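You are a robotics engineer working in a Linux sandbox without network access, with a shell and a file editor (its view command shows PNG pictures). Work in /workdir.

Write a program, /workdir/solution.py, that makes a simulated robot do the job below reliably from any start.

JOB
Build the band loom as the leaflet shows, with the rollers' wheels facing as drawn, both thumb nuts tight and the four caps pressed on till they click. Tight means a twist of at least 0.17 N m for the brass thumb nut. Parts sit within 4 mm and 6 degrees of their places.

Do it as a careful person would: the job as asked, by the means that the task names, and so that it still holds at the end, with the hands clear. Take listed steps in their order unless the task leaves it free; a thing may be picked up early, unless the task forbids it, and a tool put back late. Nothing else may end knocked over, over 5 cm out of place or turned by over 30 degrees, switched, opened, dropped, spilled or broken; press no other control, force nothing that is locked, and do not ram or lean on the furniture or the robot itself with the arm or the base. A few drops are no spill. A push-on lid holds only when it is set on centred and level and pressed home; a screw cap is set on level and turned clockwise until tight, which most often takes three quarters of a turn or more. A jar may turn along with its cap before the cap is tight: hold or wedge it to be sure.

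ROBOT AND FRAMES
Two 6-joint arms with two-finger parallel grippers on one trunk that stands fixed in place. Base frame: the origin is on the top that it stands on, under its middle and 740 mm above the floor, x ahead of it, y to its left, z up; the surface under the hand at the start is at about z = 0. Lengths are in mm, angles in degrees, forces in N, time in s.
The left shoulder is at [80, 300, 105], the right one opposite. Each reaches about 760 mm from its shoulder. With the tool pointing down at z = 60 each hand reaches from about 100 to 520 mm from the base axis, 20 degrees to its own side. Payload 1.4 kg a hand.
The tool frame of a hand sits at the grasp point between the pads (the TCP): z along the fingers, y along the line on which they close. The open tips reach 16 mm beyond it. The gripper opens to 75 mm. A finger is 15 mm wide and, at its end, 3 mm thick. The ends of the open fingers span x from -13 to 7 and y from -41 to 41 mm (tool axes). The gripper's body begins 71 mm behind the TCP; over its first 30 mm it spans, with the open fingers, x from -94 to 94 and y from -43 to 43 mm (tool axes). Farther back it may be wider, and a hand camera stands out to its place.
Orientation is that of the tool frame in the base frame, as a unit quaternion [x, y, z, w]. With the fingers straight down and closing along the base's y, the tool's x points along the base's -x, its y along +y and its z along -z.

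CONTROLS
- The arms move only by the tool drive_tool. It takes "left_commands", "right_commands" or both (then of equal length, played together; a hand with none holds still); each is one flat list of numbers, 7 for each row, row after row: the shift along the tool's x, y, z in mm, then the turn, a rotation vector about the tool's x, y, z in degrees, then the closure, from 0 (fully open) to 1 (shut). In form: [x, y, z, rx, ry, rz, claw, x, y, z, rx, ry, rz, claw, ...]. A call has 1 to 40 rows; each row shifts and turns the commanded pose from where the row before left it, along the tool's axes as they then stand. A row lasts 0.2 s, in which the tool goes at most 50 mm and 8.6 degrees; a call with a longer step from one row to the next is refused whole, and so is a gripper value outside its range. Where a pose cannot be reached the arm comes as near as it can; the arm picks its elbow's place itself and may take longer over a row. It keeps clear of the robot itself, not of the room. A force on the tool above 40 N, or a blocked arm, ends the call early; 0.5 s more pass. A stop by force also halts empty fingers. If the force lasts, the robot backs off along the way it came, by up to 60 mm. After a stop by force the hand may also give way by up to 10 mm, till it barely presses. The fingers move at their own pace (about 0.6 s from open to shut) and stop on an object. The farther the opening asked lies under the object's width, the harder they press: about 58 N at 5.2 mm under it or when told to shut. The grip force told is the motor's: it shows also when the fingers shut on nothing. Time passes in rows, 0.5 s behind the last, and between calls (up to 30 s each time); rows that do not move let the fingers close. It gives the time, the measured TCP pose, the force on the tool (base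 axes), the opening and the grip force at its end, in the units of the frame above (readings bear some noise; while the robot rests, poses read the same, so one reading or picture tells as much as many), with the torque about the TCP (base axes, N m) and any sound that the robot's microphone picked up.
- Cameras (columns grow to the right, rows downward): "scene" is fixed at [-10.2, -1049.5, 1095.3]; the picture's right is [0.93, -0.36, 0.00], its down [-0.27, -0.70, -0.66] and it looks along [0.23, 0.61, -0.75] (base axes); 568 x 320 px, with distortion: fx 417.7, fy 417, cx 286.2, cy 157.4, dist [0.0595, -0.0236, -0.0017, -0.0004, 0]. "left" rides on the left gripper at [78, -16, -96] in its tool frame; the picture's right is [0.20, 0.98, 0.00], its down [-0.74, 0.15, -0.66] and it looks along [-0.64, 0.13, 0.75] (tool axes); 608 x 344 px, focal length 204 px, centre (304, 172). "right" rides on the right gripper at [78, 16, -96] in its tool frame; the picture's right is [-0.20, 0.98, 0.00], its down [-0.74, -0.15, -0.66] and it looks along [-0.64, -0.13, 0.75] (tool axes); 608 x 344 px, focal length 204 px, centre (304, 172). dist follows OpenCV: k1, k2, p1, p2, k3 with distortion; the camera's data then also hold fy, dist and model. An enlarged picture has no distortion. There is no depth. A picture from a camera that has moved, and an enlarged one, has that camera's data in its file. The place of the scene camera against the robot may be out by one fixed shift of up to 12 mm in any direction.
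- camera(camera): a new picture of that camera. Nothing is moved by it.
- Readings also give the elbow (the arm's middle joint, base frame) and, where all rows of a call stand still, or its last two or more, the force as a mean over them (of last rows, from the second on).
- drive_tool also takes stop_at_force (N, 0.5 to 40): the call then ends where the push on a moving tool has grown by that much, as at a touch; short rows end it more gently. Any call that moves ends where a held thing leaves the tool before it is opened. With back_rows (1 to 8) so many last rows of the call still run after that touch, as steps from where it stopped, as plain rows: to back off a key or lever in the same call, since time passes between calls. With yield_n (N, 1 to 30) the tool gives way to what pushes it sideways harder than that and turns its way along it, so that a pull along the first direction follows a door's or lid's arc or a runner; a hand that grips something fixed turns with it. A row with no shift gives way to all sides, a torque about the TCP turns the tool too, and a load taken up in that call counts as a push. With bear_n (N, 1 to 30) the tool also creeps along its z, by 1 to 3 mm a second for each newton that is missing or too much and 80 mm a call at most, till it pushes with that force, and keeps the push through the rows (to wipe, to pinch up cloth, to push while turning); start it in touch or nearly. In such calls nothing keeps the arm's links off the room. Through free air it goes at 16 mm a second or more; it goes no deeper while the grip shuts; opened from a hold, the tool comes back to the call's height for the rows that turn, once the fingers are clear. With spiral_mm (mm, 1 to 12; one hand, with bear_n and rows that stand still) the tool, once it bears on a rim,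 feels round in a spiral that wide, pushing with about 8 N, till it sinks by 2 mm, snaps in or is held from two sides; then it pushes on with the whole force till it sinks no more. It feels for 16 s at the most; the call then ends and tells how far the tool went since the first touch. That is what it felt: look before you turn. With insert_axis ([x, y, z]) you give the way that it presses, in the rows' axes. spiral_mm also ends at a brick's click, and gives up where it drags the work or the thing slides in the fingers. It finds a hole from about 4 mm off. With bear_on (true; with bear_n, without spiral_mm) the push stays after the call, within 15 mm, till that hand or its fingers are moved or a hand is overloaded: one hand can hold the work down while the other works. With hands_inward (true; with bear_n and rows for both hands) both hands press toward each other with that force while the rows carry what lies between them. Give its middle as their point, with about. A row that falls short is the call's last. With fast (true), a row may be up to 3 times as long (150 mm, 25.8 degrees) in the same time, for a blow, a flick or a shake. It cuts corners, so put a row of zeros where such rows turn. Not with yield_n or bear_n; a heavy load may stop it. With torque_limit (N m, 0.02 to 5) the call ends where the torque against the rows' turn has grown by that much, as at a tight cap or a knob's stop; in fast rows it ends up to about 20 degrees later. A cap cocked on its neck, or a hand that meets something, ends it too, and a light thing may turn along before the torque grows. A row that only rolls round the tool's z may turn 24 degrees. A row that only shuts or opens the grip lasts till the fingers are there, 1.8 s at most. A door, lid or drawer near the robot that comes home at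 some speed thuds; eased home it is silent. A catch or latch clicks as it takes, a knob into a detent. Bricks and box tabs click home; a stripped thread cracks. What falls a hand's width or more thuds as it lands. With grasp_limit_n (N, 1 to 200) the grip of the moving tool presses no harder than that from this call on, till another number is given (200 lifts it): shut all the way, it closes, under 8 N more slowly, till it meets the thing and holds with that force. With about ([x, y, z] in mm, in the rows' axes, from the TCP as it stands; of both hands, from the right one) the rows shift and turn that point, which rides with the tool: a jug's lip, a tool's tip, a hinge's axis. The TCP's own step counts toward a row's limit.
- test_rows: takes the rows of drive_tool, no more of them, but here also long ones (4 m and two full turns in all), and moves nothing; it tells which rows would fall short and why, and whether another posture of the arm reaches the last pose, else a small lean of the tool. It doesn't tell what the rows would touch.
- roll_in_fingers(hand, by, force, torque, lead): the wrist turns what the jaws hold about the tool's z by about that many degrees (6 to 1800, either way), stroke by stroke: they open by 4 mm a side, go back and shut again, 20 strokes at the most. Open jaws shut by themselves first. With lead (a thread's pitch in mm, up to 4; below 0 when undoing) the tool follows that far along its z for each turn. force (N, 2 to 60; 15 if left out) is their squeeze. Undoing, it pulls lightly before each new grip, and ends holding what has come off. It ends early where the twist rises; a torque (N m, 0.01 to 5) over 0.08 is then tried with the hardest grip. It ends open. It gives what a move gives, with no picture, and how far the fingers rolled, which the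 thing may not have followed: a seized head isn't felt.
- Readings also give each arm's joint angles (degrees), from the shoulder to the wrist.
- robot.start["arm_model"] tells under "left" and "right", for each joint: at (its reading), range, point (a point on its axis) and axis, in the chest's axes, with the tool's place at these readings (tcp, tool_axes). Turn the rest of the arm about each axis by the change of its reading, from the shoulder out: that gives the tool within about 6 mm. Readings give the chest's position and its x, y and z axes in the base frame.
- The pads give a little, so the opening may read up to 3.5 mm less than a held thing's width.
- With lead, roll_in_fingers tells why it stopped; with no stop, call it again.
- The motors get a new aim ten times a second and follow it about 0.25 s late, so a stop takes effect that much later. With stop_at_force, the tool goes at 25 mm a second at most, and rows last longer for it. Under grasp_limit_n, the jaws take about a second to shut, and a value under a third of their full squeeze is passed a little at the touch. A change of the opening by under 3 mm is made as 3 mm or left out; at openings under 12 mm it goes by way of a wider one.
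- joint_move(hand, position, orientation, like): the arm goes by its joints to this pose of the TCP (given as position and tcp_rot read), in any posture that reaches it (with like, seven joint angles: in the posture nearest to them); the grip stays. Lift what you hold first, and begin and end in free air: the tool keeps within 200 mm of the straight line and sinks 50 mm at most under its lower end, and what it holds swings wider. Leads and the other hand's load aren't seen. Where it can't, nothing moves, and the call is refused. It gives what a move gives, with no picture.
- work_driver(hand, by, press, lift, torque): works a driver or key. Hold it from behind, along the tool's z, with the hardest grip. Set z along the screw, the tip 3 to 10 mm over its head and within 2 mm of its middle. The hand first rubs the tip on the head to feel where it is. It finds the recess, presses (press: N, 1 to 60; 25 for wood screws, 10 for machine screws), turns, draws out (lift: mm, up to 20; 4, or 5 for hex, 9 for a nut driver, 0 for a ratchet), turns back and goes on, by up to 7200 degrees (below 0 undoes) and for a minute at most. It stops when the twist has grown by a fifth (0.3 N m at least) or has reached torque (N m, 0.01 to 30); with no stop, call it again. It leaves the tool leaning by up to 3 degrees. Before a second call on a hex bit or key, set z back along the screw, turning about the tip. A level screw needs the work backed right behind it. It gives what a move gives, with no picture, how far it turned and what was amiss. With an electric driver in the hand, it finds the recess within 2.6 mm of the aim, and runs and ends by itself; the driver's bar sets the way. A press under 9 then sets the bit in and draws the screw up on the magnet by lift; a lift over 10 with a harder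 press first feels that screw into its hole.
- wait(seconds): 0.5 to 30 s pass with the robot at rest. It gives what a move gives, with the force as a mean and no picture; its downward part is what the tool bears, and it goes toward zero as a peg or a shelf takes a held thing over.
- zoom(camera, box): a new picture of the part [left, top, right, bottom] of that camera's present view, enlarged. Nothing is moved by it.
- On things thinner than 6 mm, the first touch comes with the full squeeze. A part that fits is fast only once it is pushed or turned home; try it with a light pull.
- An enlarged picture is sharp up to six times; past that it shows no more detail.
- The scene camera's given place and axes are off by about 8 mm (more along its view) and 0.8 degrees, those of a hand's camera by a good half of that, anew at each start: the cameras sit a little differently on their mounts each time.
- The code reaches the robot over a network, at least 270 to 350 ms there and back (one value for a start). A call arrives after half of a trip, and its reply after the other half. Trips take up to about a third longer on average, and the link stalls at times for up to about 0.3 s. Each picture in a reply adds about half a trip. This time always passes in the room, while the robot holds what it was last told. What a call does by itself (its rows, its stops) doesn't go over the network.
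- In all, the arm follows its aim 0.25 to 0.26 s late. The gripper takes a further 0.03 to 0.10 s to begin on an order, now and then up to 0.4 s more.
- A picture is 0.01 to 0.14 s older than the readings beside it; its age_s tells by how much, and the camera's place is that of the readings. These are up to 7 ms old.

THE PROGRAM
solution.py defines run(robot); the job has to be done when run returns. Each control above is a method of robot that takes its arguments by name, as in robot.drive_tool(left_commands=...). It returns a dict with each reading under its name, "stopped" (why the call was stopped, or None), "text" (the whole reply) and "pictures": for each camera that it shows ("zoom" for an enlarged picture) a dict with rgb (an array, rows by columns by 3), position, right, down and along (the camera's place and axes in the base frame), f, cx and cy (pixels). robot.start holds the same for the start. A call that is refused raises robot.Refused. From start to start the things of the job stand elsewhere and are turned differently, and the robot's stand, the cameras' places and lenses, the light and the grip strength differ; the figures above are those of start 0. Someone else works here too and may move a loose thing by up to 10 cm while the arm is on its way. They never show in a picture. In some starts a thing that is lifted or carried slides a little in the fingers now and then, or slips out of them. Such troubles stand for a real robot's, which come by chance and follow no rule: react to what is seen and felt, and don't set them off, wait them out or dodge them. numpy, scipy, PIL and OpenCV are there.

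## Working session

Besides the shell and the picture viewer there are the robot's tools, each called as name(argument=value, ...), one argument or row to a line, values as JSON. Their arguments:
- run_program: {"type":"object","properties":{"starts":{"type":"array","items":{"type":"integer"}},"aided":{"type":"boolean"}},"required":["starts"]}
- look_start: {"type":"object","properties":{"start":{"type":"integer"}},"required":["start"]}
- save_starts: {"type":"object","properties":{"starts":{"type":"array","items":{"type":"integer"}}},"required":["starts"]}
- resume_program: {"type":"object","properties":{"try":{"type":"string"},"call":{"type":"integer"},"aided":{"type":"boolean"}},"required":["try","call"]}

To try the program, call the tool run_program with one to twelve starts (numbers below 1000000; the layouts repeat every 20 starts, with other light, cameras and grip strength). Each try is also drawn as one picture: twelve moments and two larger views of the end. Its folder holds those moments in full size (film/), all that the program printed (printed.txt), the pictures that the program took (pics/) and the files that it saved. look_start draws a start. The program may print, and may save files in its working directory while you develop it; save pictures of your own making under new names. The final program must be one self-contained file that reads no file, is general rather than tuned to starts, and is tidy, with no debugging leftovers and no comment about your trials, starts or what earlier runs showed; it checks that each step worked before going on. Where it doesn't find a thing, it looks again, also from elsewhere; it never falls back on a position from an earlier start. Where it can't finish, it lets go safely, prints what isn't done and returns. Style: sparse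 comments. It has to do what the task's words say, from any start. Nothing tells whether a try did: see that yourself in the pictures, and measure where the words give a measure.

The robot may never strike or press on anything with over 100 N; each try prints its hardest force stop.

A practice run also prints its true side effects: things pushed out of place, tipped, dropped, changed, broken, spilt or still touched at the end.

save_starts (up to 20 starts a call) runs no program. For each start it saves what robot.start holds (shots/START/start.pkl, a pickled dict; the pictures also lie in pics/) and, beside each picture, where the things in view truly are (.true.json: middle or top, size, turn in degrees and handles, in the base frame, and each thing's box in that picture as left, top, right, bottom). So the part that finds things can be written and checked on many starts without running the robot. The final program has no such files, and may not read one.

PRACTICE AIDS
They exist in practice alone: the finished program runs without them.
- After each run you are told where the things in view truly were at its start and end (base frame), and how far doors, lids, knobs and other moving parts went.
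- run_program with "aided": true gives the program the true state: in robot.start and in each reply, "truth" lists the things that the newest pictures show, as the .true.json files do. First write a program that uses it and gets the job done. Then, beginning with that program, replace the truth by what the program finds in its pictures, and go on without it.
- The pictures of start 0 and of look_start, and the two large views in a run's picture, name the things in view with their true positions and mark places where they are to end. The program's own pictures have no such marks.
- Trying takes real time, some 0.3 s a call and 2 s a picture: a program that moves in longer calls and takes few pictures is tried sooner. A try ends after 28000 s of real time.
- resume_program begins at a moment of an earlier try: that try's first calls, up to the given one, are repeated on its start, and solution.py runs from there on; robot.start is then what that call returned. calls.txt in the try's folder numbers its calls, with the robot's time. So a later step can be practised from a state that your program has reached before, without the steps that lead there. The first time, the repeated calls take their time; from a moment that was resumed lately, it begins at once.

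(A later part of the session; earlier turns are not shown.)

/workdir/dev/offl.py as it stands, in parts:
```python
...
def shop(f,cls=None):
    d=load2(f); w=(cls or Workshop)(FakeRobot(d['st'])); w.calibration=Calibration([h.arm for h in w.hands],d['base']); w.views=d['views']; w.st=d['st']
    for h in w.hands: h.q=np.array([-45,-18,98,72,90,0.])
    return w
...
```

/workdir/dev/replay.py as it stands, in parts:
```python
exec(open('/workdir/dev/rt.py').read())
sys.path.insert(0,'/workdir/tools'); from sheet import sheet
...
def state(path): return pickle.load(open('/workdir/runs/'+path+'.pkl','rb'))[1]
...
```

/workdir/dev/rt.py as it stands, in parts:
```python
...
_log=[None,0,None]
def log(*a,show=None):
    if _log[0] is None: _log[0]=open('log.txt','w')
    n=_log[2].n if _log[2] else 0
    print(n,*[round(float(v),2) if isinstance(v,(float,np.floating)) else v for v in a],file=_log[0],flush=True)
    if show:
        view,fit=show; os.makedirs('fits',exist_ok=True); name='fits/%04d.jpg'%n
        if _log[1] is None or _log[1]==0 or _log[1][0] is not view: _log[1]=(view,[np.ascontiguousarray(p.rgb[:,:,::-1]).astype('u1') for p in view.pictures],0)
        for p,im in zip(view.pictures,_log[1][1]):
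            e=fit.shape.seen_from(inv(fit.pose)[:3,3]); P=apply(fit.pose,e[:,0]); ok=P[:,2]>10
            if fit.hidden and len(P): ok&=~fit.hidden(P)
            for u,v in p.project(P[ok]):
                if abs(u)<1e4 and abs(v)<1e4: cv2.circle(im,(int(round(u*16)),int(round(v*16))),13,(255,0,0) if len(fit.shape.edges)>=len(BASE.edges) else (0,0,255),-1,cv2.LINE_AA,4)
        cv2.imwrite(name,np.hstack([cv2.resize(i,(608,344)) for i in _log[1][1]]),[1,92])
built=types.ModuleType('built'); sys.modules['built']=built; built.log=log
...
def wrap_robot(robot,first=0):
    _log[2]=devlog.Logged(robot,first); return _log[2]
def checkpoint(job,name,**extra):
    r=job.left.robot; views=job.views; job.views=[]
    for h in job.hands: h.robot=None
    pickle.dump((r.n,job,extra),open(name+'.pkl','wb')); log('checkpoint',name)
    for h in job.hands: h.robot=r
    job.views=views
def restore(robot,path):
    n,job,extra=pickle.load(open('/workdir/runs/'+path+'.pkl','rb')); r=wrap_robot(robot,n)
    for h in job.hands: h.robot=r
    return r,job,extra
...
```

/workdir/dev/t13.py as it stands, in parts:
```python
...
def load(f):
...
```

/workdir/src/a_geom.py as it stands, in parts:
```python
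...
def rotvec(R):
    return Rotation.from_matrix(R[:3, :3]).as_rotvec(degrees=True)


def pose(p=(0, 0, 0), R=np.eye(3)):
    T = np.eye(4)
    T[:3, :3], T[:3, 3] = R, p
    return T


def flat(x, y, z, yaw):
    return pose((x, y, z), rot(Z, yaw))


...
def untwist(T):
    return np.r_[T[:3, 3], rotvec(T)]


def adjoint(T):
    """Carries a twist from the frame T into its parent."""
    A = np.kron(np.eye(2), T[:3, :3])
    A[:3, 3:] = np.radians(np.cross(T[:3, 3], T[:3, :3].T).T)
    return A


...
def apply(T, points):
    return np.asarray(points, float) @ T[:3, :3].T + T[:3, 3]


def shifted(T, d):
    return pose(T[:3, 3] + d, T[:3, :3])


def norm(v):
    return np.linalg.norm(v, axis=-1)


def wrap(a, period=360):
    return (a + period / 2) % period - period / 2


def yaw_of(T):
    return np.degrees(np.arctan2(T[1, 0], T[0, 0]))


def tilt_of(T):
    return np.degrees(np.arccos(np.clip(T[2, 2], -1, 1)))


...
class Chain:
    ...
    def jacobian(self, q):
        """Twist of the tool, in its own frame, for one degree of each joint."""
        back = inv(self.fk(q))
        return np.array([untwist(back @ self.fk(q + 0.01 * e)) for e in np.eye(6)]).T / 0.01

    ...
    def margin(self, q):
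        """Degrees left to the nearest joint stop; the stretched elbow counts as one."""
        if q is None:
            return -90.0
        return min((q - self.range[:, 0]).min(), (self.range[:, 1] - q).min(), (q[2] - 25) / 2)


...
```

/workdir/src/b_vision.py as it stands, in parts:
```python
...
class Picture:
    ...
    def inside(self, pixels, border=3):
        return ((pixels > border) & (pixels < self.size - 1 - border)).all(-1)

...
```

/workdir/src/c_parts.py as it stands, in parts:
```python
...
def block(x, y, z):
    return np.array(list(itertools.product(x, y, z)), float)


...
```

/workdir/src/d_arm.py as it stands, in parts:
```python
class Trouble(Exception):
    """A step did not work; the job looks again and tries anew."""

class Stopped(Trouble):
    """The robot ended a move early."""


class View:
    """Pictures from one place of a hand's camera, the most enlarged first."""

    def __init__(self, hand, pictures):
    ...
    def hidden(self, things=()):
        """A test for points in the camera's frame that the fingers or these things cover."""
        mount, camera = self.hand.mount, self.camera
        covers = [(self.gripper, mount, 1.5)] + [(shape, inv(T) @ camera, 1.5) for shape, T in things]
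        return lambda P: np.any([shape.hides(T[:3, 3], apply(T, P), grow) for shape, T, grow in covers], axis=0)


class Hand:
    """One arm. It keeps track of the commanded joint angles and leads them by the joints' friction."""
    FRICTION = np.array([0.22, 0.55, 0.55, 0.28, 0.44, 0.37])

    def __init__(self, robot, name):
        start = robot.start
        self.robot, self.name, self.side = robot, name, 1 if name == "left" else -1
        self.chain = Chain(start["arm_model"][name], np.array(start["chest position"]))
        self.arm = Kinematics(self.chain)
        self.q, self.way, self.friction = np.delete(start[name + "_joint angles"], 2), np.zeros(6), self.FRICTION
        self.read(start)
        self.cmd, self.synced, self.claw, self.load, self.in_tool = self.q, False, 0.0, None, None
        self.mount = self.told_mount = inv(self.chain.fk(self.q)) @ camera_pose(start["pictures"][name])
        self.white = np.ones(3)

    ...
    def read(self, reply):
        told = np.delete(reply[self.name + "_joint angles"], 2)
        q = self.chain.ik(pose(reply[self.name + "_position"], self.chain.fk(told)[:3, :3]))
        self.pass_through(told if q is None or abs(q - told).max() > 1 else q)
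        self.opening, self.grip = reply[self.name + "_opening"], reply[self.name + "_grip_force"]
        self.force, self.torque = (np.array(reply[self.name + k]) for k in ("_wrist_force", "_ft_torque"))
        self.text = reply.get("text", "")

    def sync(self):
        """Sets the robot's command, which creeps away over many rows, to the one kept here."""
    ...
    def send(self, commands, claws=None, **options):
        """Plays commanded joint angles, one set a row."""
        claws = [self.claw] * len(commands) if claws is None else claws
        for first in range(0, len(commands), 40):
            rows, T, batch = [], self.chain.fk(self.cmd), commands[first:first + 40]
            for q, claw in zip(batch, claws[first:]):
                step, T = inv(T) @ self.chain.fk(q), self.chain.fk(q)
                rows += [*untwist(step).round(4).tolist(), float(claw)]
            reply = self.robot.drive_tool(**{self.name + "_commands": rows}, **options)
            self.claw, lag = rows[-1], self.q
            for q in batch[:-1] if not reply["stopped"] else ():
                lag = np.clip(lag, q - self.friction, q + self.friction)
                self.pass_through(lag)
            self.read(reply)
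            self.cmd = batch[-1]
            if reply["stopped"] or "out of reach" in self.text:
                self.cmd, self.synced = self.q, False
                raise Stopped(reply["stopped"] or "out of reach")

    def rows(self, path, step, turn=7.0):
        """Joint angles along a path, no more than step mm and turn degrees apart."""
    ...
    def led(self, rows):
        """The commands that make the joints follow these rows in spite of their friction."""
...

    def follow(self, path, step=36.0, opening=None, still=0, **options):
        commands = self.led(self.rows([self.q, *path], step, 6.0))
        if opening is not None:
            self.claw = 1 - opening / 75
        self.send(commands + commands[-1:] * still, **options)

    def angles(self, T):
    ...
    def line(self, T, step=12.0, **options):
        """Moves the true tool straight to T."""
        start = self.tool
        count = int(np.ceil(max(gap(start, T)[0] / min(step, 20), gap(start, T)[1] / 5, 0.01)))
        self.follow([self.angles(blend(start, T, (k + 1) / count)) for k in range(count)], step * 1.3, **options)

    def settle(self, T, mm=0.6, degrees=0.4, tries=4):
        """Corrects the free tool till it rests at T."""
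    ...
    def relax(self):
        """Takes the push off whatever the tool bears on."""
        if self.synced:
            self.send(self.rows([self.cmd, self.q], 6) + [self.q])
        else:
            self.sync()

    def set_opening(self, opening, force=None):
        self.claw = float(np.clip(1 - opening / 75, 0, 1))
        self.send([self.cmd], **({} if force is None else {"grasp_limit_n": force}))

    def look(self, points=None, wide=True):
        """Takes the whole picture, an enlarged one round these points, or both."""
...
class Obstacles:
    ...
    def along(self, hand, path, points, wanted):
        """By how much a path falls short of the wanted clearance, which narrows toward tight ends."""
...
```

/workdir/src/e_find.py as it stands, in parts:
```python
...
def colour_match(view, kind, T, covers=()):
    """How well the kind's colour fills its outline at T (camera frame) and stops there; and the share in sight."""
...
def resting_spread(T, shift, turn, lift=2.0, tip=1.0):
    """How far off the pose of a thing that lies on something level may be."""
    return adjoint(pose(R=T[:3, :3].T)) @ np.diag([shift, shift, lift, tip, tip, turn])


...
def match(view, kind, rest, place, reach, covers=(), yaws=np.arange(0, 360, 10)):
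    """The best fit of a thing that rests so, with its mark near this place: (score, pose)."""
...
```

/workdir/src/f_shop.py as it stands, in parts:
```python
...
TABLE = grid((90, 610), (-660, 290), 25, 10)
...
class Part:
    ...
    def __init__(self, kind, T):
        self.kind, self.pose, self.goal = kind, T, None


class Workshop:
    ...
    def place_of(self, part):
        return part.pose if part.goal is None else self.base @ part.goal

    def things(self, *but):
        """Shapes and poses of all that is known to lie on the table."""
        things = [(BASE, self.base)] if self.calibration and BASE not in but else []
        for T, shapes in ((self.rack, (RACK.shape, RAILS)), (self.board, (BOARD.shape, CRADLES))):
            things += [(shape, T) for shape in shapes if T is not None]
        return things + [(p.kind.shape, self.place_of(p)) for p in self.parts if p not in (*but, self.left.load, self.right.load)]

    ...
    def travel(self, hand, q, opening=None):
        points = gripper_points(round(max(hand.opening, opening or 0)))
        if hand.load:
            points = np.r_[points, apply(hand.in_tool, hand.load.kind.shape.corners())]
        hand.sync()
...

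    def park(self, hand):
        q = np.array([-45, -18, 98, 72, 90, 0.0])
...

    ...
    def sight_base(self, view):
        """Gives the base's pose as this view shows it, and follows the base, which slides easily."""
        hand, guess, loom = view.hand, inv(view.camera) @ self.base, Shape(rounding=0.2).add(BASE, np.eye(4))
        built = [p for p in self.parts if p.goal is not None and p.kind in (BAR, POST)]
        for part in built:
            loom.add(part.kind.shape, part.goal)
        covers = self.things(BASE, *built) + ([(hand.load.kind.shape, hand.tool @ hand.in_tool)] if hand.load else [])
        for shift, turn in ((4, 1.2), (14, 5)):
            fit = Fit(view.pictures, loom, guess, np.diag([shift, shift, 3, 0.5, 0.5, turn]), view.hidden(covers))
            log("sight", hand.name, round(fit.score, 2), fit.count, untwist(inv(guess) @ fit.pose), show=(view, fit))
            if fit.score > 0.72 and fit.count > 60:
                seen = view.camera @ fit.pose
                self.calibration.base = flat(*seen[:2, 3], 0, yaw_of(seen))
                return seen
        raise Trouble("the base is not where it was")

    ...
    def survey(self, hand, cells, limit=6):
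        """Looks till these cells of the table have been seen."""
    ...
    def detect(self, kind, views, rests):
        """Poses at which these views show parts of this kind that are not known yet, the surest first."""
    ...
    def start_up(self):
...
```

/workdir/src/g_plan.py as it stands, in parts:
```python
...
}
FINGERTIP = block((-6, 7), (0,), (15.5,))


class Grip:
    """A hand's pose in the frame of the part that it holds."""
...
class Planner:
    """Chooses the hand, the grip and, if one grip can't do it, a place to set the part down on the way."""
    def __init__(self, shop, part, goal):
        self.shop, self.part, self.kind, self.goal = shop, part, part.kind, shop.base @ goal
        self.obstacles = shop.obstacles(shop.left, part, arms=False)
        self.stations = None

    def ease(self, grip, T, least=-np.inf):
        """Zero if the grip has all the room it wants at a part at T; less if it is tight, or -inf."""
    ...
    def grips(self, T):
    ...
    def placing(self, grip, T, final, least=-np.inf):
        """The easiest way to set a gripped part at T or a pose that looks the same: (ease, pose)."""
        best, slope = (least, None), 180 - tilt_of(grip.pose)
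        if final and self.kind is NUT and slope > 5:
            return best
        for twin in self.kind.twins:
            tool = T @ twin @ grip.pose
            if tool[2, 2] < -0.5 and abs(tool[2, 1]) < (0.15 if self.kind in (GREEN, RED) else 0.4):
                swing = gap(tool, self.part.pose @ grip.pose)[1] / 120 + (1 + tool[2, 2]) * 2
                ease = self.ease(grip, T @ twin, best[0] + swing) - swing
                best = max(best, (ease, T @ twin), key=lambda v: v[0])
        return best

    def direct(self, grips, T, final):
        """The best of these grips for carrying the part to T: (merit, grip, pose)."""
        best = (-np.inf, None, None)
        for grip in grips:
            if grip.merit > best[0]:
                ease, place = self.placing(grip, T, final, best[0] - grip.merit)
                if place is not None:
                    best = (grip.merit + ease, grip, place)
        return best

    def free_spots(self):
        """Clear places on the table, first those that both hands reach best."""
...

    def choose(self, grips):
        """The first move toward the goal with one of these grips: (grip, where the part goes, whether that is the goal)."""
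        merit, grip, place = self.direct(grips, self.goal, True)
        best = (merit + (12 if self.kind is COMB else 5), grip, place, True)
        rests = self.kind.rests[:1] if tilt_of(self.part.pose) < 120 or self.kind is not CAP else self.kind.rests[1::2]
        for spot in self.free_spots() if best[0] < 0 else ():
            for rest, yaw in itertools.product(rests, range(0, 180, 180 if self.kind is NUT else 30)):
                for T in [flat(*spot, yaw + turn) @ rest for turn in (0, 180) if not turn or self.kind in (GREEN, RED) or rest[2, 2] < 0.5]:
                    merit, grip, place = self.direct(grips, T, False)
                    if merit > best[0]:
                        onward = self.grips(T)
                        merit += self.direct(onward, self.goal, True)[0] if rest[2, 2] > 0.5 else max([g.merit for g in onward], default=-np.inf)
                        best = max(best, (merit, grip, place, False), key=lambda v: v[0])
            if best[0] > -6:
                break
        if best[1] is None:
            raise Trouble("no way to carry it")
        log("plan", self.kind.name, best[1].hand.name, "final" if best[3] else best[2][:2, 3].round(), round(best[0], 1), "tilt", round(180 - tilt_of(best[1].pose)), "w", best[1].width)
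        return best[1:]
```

```bash
cd /workdir
python3 - <<'EOF'
s=open('src/d_arm.py').read()
s=s.replace('''    FRICTION = np.array([0.22, 0.55, 0.55, 0.28, 0.44, 0.37])
''','''    FRICTION = np.array([0.22, 0.55, 0.55, 0.28, 0.44, 0.37])
    STIFFNESS = np.array([1400, 1400, 1400, 220, 250, 200])  # N mm for a degree
''')
s=s.replace('''class Stopped(Trouble):
    """The robot ended a move early."""
''','''class Stopped(Trouble):
    """The robot ended a move early."""


class BaseMoved(Trouble):
    """The loom's base is not where it was last seen."""
''')
s=s.replace('''        self.cmd, self.synced, self.claw, self.load, self.in_tool = self.q, False, 0.0, None, None
''','''        self.cmd, self.synced, self.claw = self.q, False, 0.0
        self.load = self.hold = self.in_tool = None
''')
s=s.replace("self.opening, self.grip = reply[self.name + \"_opening\"], reply[self.name + \"_grip_force\"]","self.opening = reply[self.name + \"_opening\"]")
s=s.replace('''                self.cmd, self.synced = self.q, False
''','''                self.cmd, self.synced = self.q, "now the measured one" in self.text
''')
s=s.replace('''    def follow(self, path, step=36.0, opening=None, still=0, **options):
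        commands = self.led(self.rows([self.q, *path], step, 6.0))
        if opening is not None:
            self.claw = 1 - opening / 75
        self.send(commands + commands[-1:] * still, **options)
''','''    def bearing(self, q):
        """How far the command must lie beyond each joint for a push of one newton straight down."""
        return -np.degrees(self.chain.fk(q)[2, :3] @ self.chain.jacobian(q)[:3]) / self.STIFFNESS

    def follow(self, path, step=36.0, opening=None, turn=6.0, push=0, **options):
        if not self.synced:
            self.sync()
        commands = [q + push * self.bearing(q) if push else q for q in self.led(self.rows([self.q, *path], step, turn))]
        if opening is not None:
            self.claw = 1 - opening / 75
        self.send(self.rows([self.cmd, commands[0]], 46, 8.3) + commands[1:], **options)
''')
s=s.replace('''    def set_opening(self, opening, force=None):
        self.claw = float(np.clip(1 - opening / 75, 0, 1))
        self.send([self.cmd], **({} if force is None else {"grasp_limit_n": force}))
''','''    def set_opening(self, opening):
        self.claw = 1 - opening / 75
        self.send([self.cmd])

    def holds(self, width):
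        return -4 < self.opening - width < 2.5
''')
open('src/d_arm.py','w').write(s)

s=open('src/f_shop.py').read()
s=s.replace('raise Trouble("the base is not where it was")','raise BaseMoved("the base is not where it was")')
s=s.replace('''        self.kind, self.pose, self.goal = kind, T, None
''','''        self.kind, self.pose, self.goal, self.lost = kind, T, None, False
''')
open('src/f_shop.py','w').write(s)

s=open('src/g_plan.py').read()
s=s.replace('''FINGERTIP = block((-6, 7), (0,), (15.5,))
''','''FINGERTIP = block((-6, 7), (0,), (15.5,))
ON_NUT = pose(14.0 * Z, DOWN)
''')
s=s.replace('''        self.stations = None
''','''        self.sweeps = {hand: self.sweep(hand) for hand in shop.hands} if self.kind is NUT else {}

    def sweep(self, hand):
        """The yaw at which a hand can begin to turn the nut at the goal, and how far clockwise it gets."""
        grip = Grip(hand, NUT, ON_NUT, 25)
        free = [self.ease(grip, flat(*self.goal[:3, 3], -10 * k)) > -3 for k in range(36)] * 2
        runs = [list(run) for ok, run in itertools.groupby(range(72), free.__getitem__) if ok]
        run = max(runs, key=len, default=[0])
        span = min(200, 10 * (run[-1] - run[0]))
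        return span / 2 - 5 * (run[0] + run[-1]), span
''')
s=s.replace('''        if final and self.kind is NUT and slope > 5:
            return best
''','''        if final and self.kind is NUT:
            yaw, span = self.sweeps[grip.hand]
            return (span / 30 - 7, flat(*T[:3, 3], yaw - yaw_of(grip.pose @ ON_NUT))) if slope < 5 and span > 70 else best
''')
s=s.replace('''                if place is not None:
                    best = (grip.merit + ease, grip, place)
''','''                if place is not None and grip.merit + ease > best[0]:
                    best = (grip.merit + ease, grip, place)
''')
s=s.replace('''    def choose(self, grips):''','''    def stations(self):
        """For each free spot, the poses in which the part may be set down there."""
        rests = self.kind.rests[:1] if tilt_of(self.part.pose) < 120 or self.kind is not CAP else self.kind.rests[1::2]
        for spot in self.free_spots():
            yield [flat(*spot, yaw) @ rest for rest in rests for yaw in range(0, 360, 30)
                   if yaw == 0 or self.kind is not NUT and (yaw < 180 or self.kind in (GREEN, RED) or rest[2, 2] < 0.5)]

    def choose(self, grips):''')
a=s.index("        rests = self.kind.rests[:1] if tilt_of(self.part.pose) < 120 or self.kind is not CAP else self.kind.rests[1::2]\n        for spot in self.free_spots() if"); b=s.index("            if best[0] > -6:")
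s=s[:a]+'''        for poses in self.stations() if best[0] < 0 else ():
            for T in poses:
                merit, grip, place = self.direct(grips, T, False)
                if merit > best[0]:
                    onward = self.grips(T)
                    merit += self.direct(onward, self.goal, True)[0] if T[2, 2] > 0.5 else max([g.merit for g in onward], default=-np.inf)
                    best = max(best, (merit, grip, place, False), key=lambda v: v[0])
'''+s[b:]
open('src/g_plan.py','w').write(s)
EOF
cat > src/h_hand.py <<'EOF'
def backed(T, distance):
    return T @ pose(-distance * Z)


class Stroke:
    """Moves a tool up and down over the pose T, and learns by how much the joints lag on the way down."""

    def __init__(self, hand, T):
        self.hand, self.T, self.asked = hand, T, 0.0
        down = self.angles(0) - self.angles(20)
        self.lead = np.sign(down) * hand.FRICTION * (abs(down) > 0.6)

    def angles(self, height):
        q = self.hand.arm.angles(shifted(self.T, height * Z), self.hand.way)
        if self.hand.chain.margin(q) < -2:
            raise Trouble("out of reach")
        return q

    def height(self):
        return ((self.hand.tool - self.T) @ self.hand.in_tool)[2, 3]

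    def miss(self):
        """How far the part's foot is off sideways, at its worst corner."""
        corners = self.hand.load.kind.shape.corners()
        here, there = (apply(T @ self.hand.in_tool, corners) for T in (self.hand.tool, self.T))
        return norm((here - there)[there[:, 2] < there[:, 2].min() + 6, :2]).max()

    def go(self, *heights):
        commands = [self.hand.cmd]
        for height in heights:
            commands += self.hand.rows([commands[-1], self.angles(height) + self.lead], 4.5, 3)
            commands.append(commands[-1])
        self.asked = heights[-1]
        self.hand.send(commands[1:])

    def steer(self, T, gain, nudge=np.zeros(3)):
        """Takes a new aim, moved by the nudge in x, y and yaw."""
        self.lead += gain * (self.angles(self.asked) - self.hand.q)
        T = T @ self.hand.in_tool
        self.T = pose(T[:3, 3] + nudge * (1, 1, 0), rot(Z, 0.5 * nudge[2]) @ T[:3, :3]) @ inv(self.hand.in_tool)
        log("steer", self.height(), "miss", self.miss())

    def sink(self):
        """Goes down, with a light push, for as long as the part follows."""
        while True:
            before = self.height()
            self.go(max(before - 11, -8))
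            log("  sink", before, self.height(), self.miss(), self.hand.force)
            if self.asked == -8 or before - self.height() < 2.5:
                return

    def press(self, force):
        q = self.angles(0)
        q = q + force * self.hand.bearing(q)
        self.hand.send(self.hand.rows([self.hand.cmd, q], 4.5, 3) + [q])


class Handler(Workshop):
    """Picks parts up, carries them and feels them into their places."""

    def sight_part(self, hand, part, shift, turn):
        """Corrects the pose of a part that lies before the hand; marks it as lost if it isn't there."""
        kind, T, covers = part.kind, part.pose, self.things(part)
        view = hand.look(apply(T, kind.shape.corners() + shift * np.sign(kind.shape.corners())))
        for wide in (False, True):
            if wide:
                middle, yaws = apply(T, kind.mark) * (1, 1, 0), np.arange(-24, 25, 8)
                T = match(view, kind, pose(T[2, 3] * Z, T[:3, :3]), middle, 24, covers, yaws)[1]
                if T is None:
                    break
            fit = Fit(view.pictures, kind.shape, inv(view.camera) @ T, resting_spread(T, shift, turn, 2, 1), view.hidden(covers))
            colour, _ = colour_match(view, kind, fit.pose, covers)
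            log("part", kind.name, round(fit.score, 2), fit.count, round(colour, 2), untwist(inv(part.pose) @ view.camera @ fit.pose), show=(view, fit))
            if fit.score > 0.68 and colour > 0.4:
                part.pose = view.camera @ fit.pose
                return
        part.lost = True
        raise Trouble(f"the {kind.name} is not where it was")

    def sight_load(self, view):
        """Measures how the held part sits in the fingers, where it may have slid."""
        hand, fits = view.hand, []
        if not hand.holds(hand.hold.width):
            raise Trouble(f"the {hand.load.kind.name} is not held as it should be")
        for slack in (0.6, 2.5):
            spread = adjoint(inv(hand.in_tool)) @ np.diag([2.5 * slack, 0.5, 2.5 * slack, 0.7, 3 * slack, 0.7])
            fits.append(Fit(view.pictures, hand.load.kind.shape, inv(hand.mount) @ hand.in_tool, spread, view.hidden(self.things())))
        fit = fits[int(fits[1].score > fits[0].score + 0.06)]
        log("load", [round(f.score, 2) for f in fits], fit.count, untwist(hand.mount @ fit.pose @ inv(hand.in_tool)), show=(view, fit))
        if fit.score < 0.55:
            raise Trouble(f"the {hand.load.kind.name} is not seen in the fingers")
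        hand.in_tool = hand.mount @ fit.pose

    def load_points(self, hand):
        return apply(hand.tool @ hand.in_tool, hand.load.kind.shape.corners())

    def pick(self, part, grip):
        hand, planned = grip.hand, part.pose
        self.park(self.hands[hand is self.left])
        self.travel(hand, hand.angles(backed(planned @ grip.pose, grip.stand_off)), 75)
        self.sight_part(hand, part, 5, 4)
        if gap(planned, part.pose)[0] > 12 or gap(planned, part.pose)[1] > 12:
            raise Trouble(f"the {part.kind.name} lies otherwise than planned")
        hand.sync()
        hand.line(backed(part.pose @ grip.pose, grip.stand_off - 15))
        self.sight_part(hand, part, 2, 2)
        T = part.pose @ grip.pose
        hand.line(backed(T, grip.stand_off - 18), opening=grip.opening)
        hand.line(backed(T, 1.5))
        hand.settle(T, 0.8, 0.6)
        hand.set_opening(0)
        log("shut", hand.opening, untwist(inv(T) @ hand.tool))
        if not hand.holds(grip.width):
            self.let_go(hand, grip)
            raise Trouble(f"the fingers missed the {part.kind.name}")
        centred = inv(grip.pose)
        hand.load, hand.hold = part, grip
        hand.in_tool = shifted(centred, (inv(hand.tool) @ part.pose - centred)[:3, 3] * (1, 0, 1))
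        hand.line(shifted(hand.tool, 40 * Z))
        self.sight_load(hand.look(self.load_points(hand)))

    def let_go(self, hand, grip):
        hand.relax()
        hand.load = None
        hand.set_opening(grip.opening)
        hand.line(backed(hand.tool, grip.stand_off))

    def set_down(self, hand, T):
        """Stands the held part on the table."""
        part = hand.load
        self.travel(hand, hand.angles(shifted(T @ inv(hand.in_tool), 30 * Z)))
        self.sight_load(hand.look(self.load_points(hand)))
        stroke = Stroke(hand, T @ inv(hand.in_tool))
        stroke.go(20, 8)
        stroke.steer(stroke.T, 0.8)
        stroke.go(-5)
        log("down", stroke.height())
        stands = hand.tool @ hand.in_tool
        part.pose = flat(*stands[:2, 3], T[2, 3], yaw_of(stands @ inv(T))) @ pose(R=T[:3, :3])
        self.let_go(hand, hand.hold)
        self.sight_part(hand, part, 3, 3)

    def aim(self, hand, goal):
        """Looks at the base and the held part together; gives the tool's pose that puts the part at the goal."""
        around = apply(self.base, goal[:3, 3] * (1, 1, 0) + block((-45, 45), (-45, 45), (DECK,)))
        view = hand.look(np.r_[self.load_points(hand), around])
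        self.sight_load(view)
        base = self.sight_base(view)
        log("off", untwist(inv(base @ goal) @ hand.tool @ hand.in_tool))
        return base @ goal @ inv(hand.in_tool)

    def insert(self, hand, goal, entry, inside, tries=16):
        """Feels the held part in till it is less than inside above the goal. Where it lands on a rim, it is lifted and aimed anew."""
        self.travel(hand, hand.angles(shifted(self.base @ goal @ inv(hand.in_tool), (entry + 25) * Z)))
        hand.sync()
        stroke, level = Stroke(hand, self.aim(hand, goal)), entry
        for k in range(tries):
            nudge = self.random.normal(size=3) * np.clip(0.15 * (k - 3), 0, 0.8)
            stroke.go(*level + np.array((18, 6) if level > entry - 3 else (8, 4)))
            stroke.steer(self.aim(hand, goal), 0.8 if k < 2 else 0.5, nudge)
            if stroke.miss() > 1.5 and k % 4 < 3:
                continue
            stroke.sink()
            stroke.T = self.aim(hand, goal)
            level = min(stroke.height(), entry)
            log("sunk", level)
            if level < inside:
                return stroke
        raise Trouble(f"the {hand.load.kind.name} does not go in")

    def sight_fitted(self, hand, part):
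        """Measures a built-in part against the base: (its pose on the base, its pose as seen)."""
        shape = part.kind.shape
        view = hand.look(apply(self.place_of(part), shape.corners() * 1.3))
        base = self.sight_base(view)
        spread = resting_spread(part.goal, 1.2, 0.01 if part.kind is NUT else 1, 3, 1.2)
        fit = Fit(view.pictures, shape, inv(view.camera) @ base @ part.goal, spread, view.hidden(self.things(part)))
        seen = view.camera @ fit.pose
        log("fitted", part.kind.name, fit.score, fit.count, untwist(inv(base) @ seen), show=(view, fit))
        if fit.score < 0.6:
            part.pose, part.goal, part.lost = self.place_of(part), None, True
            raise Trouble(f"the {part.kind.name} is not in its place")
        return inv(base) @ seen, seen
EOF
git init -q 2>/dev/null; mv src/h_job.py dev/h_job_old.txt
cat > src/i_job.py <<'EOF'
class Step:
    """A step of the leaflet. The part begins to go in at entry above its place, and is in below inside."""

    def __init__(self, kind, place, entry, inside=2.0):
        self.kind, self.goal, self.entry, self.inside, self.part, self.done = kind, pose(place), entry, inside, None, False


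def leaflet():
    return [Step(BAR, (-66, 0, 71.0), 21),
            *[Step(NUT, (*at, 83.2), 9.2, 7.7) for at in STUDS],
            *[Step(POST, (*at, 53.3), 16.7) for at in POST_SLOTS],
            Step(GREEN, (-135, 0, 65.3), 49), Step(RED, (135, 0, 65.3), 49),
            *[Step(CAP, (*at, 100.1), 8.7, 5.6) for at in POST_SLOTS],
            Step(COMB, (*COMB_SLOT, 45.6), 17.4), Step(PACK, (*CARD_SLOT, 35.6), 17.4)]


class Builder(Handler):
    """Works through the leaflet and puts right what goes wrong on the way."""
    TIGHT = 0.5  # N m as read; about 0.1 of that is the wrist's own friction

    def turn(self, hand, T, axis, first, last, **options):
        """Swings the tool clockwise about an upright axis; it is at T where the angle is zero."""
        angles = np.linspace(first, last, 1 + int(np.ceil(abs(last - first) / 7)))[1:]
        hand.follow([hand.angles(flat(*axis, -a) @ pose(-axis) @ T) for a in angles], turn=7.8, **options)

    def screw_stroke(self, hand, T, axis, span, seating):
        """One stroke on the held nut: (how far it turned, whether it is tight). The push keeps the base from turning along."""
        turned = 0
        if not seating:
            try:
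                self.turn(hand, T, axis, 0, span, push=3, torque_limit=0.35)
                return span, False
            except Stopped as stop:
                log("stop", stop)
                return np.clip(wrap(yaw_of(T @ inv(hand.tool)) - span / 2) + span / 2, 0, span), False
        while turned < span:
            turned += 10
            self.turn(hand, T, axis, turned - 10, turned, push=13)
            log("  twist", turned, hand.torque, (hand.cmd - hand.q)[5], hand.force)
            if hand.torque[2] > self.TIGHT and (hand.cmd - hand.q)[5] * hand.side < -2.2:
                return turned, True
        return turned, False

    def screw(self, hand, step, yaw, span, stroke=None):
        """Turns the nut down its stud till it is tight. With a stroke, the hand still holds the nut that it has put on."""
        part, axis = step.part, self.place_of(step.part)[:3, 3]
        T, turned, heights = flat(*axis, yaw) @ ON_NUT, 0, []
        if stroke:
            T, axis = shifted(stroke.T, stroke.height() * Z), (stroke.T @ hand.in_tool)[:3, 3]
            turned, _ = self.screw_stroke(hand, T, axis, span, False)
        for _ in range(4500 // span):
            hand.relax()
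            hand.load = None
            hand.set_opening(44)
            if turned:
                self.turn(hand, shifted(T, 5 * Z), axis, turned, 0)
            hand.sync()
            part.goal, seen = self.sight_fitted(hand, part)
            heights.append(part.goal[2, 3] - step.goal[2, 3])
            if norm((part.goal - step.goal)[:2, 3]) > 3 or len(heights) * span > 900 and heights[-1] > 5.6:
                part.pose, part.goal = seen, None
                raise Trouble("the nut has not taken the thread")
            part.goal, axis = shifted(step.goal, heights[-1] * Z), seen[:3, 3]
            T = flat(*axis, yaw) @ ON_NUT
            hand.settle(T, 1.2, 1.0, 3)
            hand.set_opening(0)
            if not hand.holds(25):
                raise Trouble("the fingers missed the nut")
            turned, tight = self.screw_stroke(hand, T, axis, span, heights[-1] < span / 360 + 0.2)
            if tight:
                return self.let_go(hand, Grip(hand, NUT, ON_NUT, 25))
        raise Trouble("the nut does not get tight")

    def click(self, stroke):
        for force in range(11, 36, 3):
            stroke.press(force)
            if "snap" in stroke.hand.text or "click" in stroke.hand.text:
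                log("click", force)
                return True
        return False

    def fetch(self, step):
        """Takes a part for this step in a grip that can build it in, if need be by way of the table."""
        for _ in range(4):
            loose = [p for p in self.parts if p.kind is step.kind and p.goal is None]
            loose.sort(key=lambda p: (p is not step.part, norm((p.pose - self.base @ step.goal)[:3, 3])))
            for part in loose:
                planner = Planner(self, part, step.goal)
                grip, T, final = planner.choose(planner.grips(part.pose))
                if grip:
                    break
            else:
                raise Trouble(f"no {step.kind.name} is within reach")
            step.part, goal = part, inv(self.base) @ T
            self.pick(part, grip)
            if final:
                return grip.hand, goal, planner
            self.set_down(grip.hand, T)
        raise Trouble(f"no good grip on the {step.kind.name}")

    def work(self, step):
        hand, goal, planner = self.fetch(step)
        part, stroke = step.part, self.insert(hand, goal, step.entry, step.inside)
        if step.kind is CAP and not self.click(stroke):
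            raise Trouble("the cap does not click")
        if step.kind is NUT:
            part.goal = shifted(step.goal, stroke.height() * Z)
            self.screw(hand, step, *planner.sweeps[hand], stroke)
        else:
            part.goal = goal
            self.let_go(hand, hand.hold)
        measured, seen = self.sight_fitted(hand, part)
        if norm((measured - part.goal)[:3, 3]) > 3 or gap(measured, part.goal)[1] > 4.5:
            part.pose, part.goal = seen, None
            raise Trouble(f"the {part.kind.name} does not sit right")
        part.goal, step.done = measured, True

    def find(self, part):
        """Looks for a lost part, first round the place where it was last known."""
        self.parts.remove(part)
        for radius in (130, 260, 900):
            cells = TABLE[norm((TABLE - part.pose[:3, 3])[:, :2]) < radius]
            for hand in sorted(self.hands, key=lambda hand: -hand.side * (part.pose[1, 3] + 40)):
                self.park(self.hands[hand is self.left])
                views, cells = self.survey(hand, cells, 4)
                found = self.detect(part.kind, views, part.kind.rests)
                if found:
                    part.pose, part.lost = found[0], False
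                    return self.parts.append(part)
        self.parts.append(part)
        raise Trouble(f"the {part.kind.name} is lost")

    def recover(self, trouble):
        """Frees both hands and finds what has gone astray."""
        for hand in self.hands:
            part = hand.load
            if part and not hand.holds(hand.hold.width):
                part.pose, part.goal, part.lost, hand.load = hand.tool @ hand.in_tool, None, True, None
            elif part:
                hand.relax()
                hand.line(shifted(hand.tool, 40 * Z))
                planner = Planner(self, part, np.eye(4))
                places = (planner.direct([hand.hold], T, False)[2] for poses in planner.stations() for T in poses)
                part.goal = None
                self.set_down(hand, next((T for T in places if T is not None), part.pose))
        for part in [p for p in self.parts if p.lost]:
            self.find(part)

    def build(self, steps):
        for step in steps:
            trouble = None
            for _ in range(6):
                try:
                    if trouble:
                        self.recover(trouble)
                    self.work(step)
                    log("DONE", step.kind.name)
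                    log("checkpoint", self, steps)
                    break
                except Trouble as error:
                    log("TROUBLE", error)
                    log("checkpoint", self, steps)
                    trouble = error
            else:
                raise trouble


def run(robot):
    builder, steps = Builder(robot), leaflet()
    try:
        builder.start_up()
        log("checkpoint", builder, steps)
        builder.build(steps)
    except Trouble as trouble:
        print("Stopped:", trouble)
    for hand in builder.hands:
        builder.park(hand)
    missing = [step.kind.name for step in steps if not step.done]
    print("Not done: " + ", ".join(missing) if missing else "The loom is built.")
EOF
python3 - <<'EOF'
s=open('src/g_plan.py').read()
s=s.replace('''        if best[1] is None:
            raise Trouble("no way to carry it")
        log("plan", self.kind.name, best[1].hand.name, "final" if best[3] else best[2][:2, 3].round(), round(best[0], 1), "tilt", round(180 - tilt_of(best[1].pose)), "w", best[1].width)
''','''        log("plan", self.kind.name, self.part.pose[:3, 3].round(), best[1] and (best[1].hand.name, "final" if best[3] else best[2][:2, 3].round(), round(float(best[0]), 1), round(180 - tilt_of(best[1].pose)), best[1].width))
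''')
open('src/g_plan.py','w').write(s)
s=open('src/i_job.py').read()
s=s.replace("        for step in steps:\n            trouble = None","        for step in [step for step in steps if not step.done]:\n            trouble = None")
open('src/i_job.py','w').write(s)
s=open('dev/rt.py').read()
s=s.replace('''    n=_log[2].n if _log[2] else 0
''','''    n=_log[2].n if _log[2] else 0
    if a[0]=='checkpoint' and len(a)>2: return checkpoint(a[1],'c%d'%n,steps=a[2])
    if a[0]=='TROUBLE': print(n,a[1])
''').replace("; log('checkpoint',name)","")
s+='''
def go(robot): built.run(wrap_robot(robot))
def go_on(robot,path,trouble=False):
    robot,w,e=restore(robot,path)
    try:
        if trouble: w.recover(Trouble(''))
        w.build(e['steps'])
    except Trouble as t: print('Stopped',t)
    for h in w.hands: w.park(h)
'''
open('dev/rt.py','w').write(s)
EOF
python3 - <<'EOF'
exec(open('/workdir/dev/replay.py').read())
w=state('021_start9/nuton')
for h in w.hands:
    q=np.array([45,16,90,73,90,0.]); print(h.name,h.chain.sign,rotvec(h.chain.fk(q+np.eye(6)[5])@inv(h.chain.fk(q))), h.bearing(q))
EOF
```

```text
left -1.0 [-0.01  0.01  1.  ] [ 0.    0.2   0.15 -0.18 -0.   -0.  ]
right 1.0 [ 0.01  0.01 -1.  ] [-0.    0.2   0.15 -0.18 -0.   -0.  ]
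```

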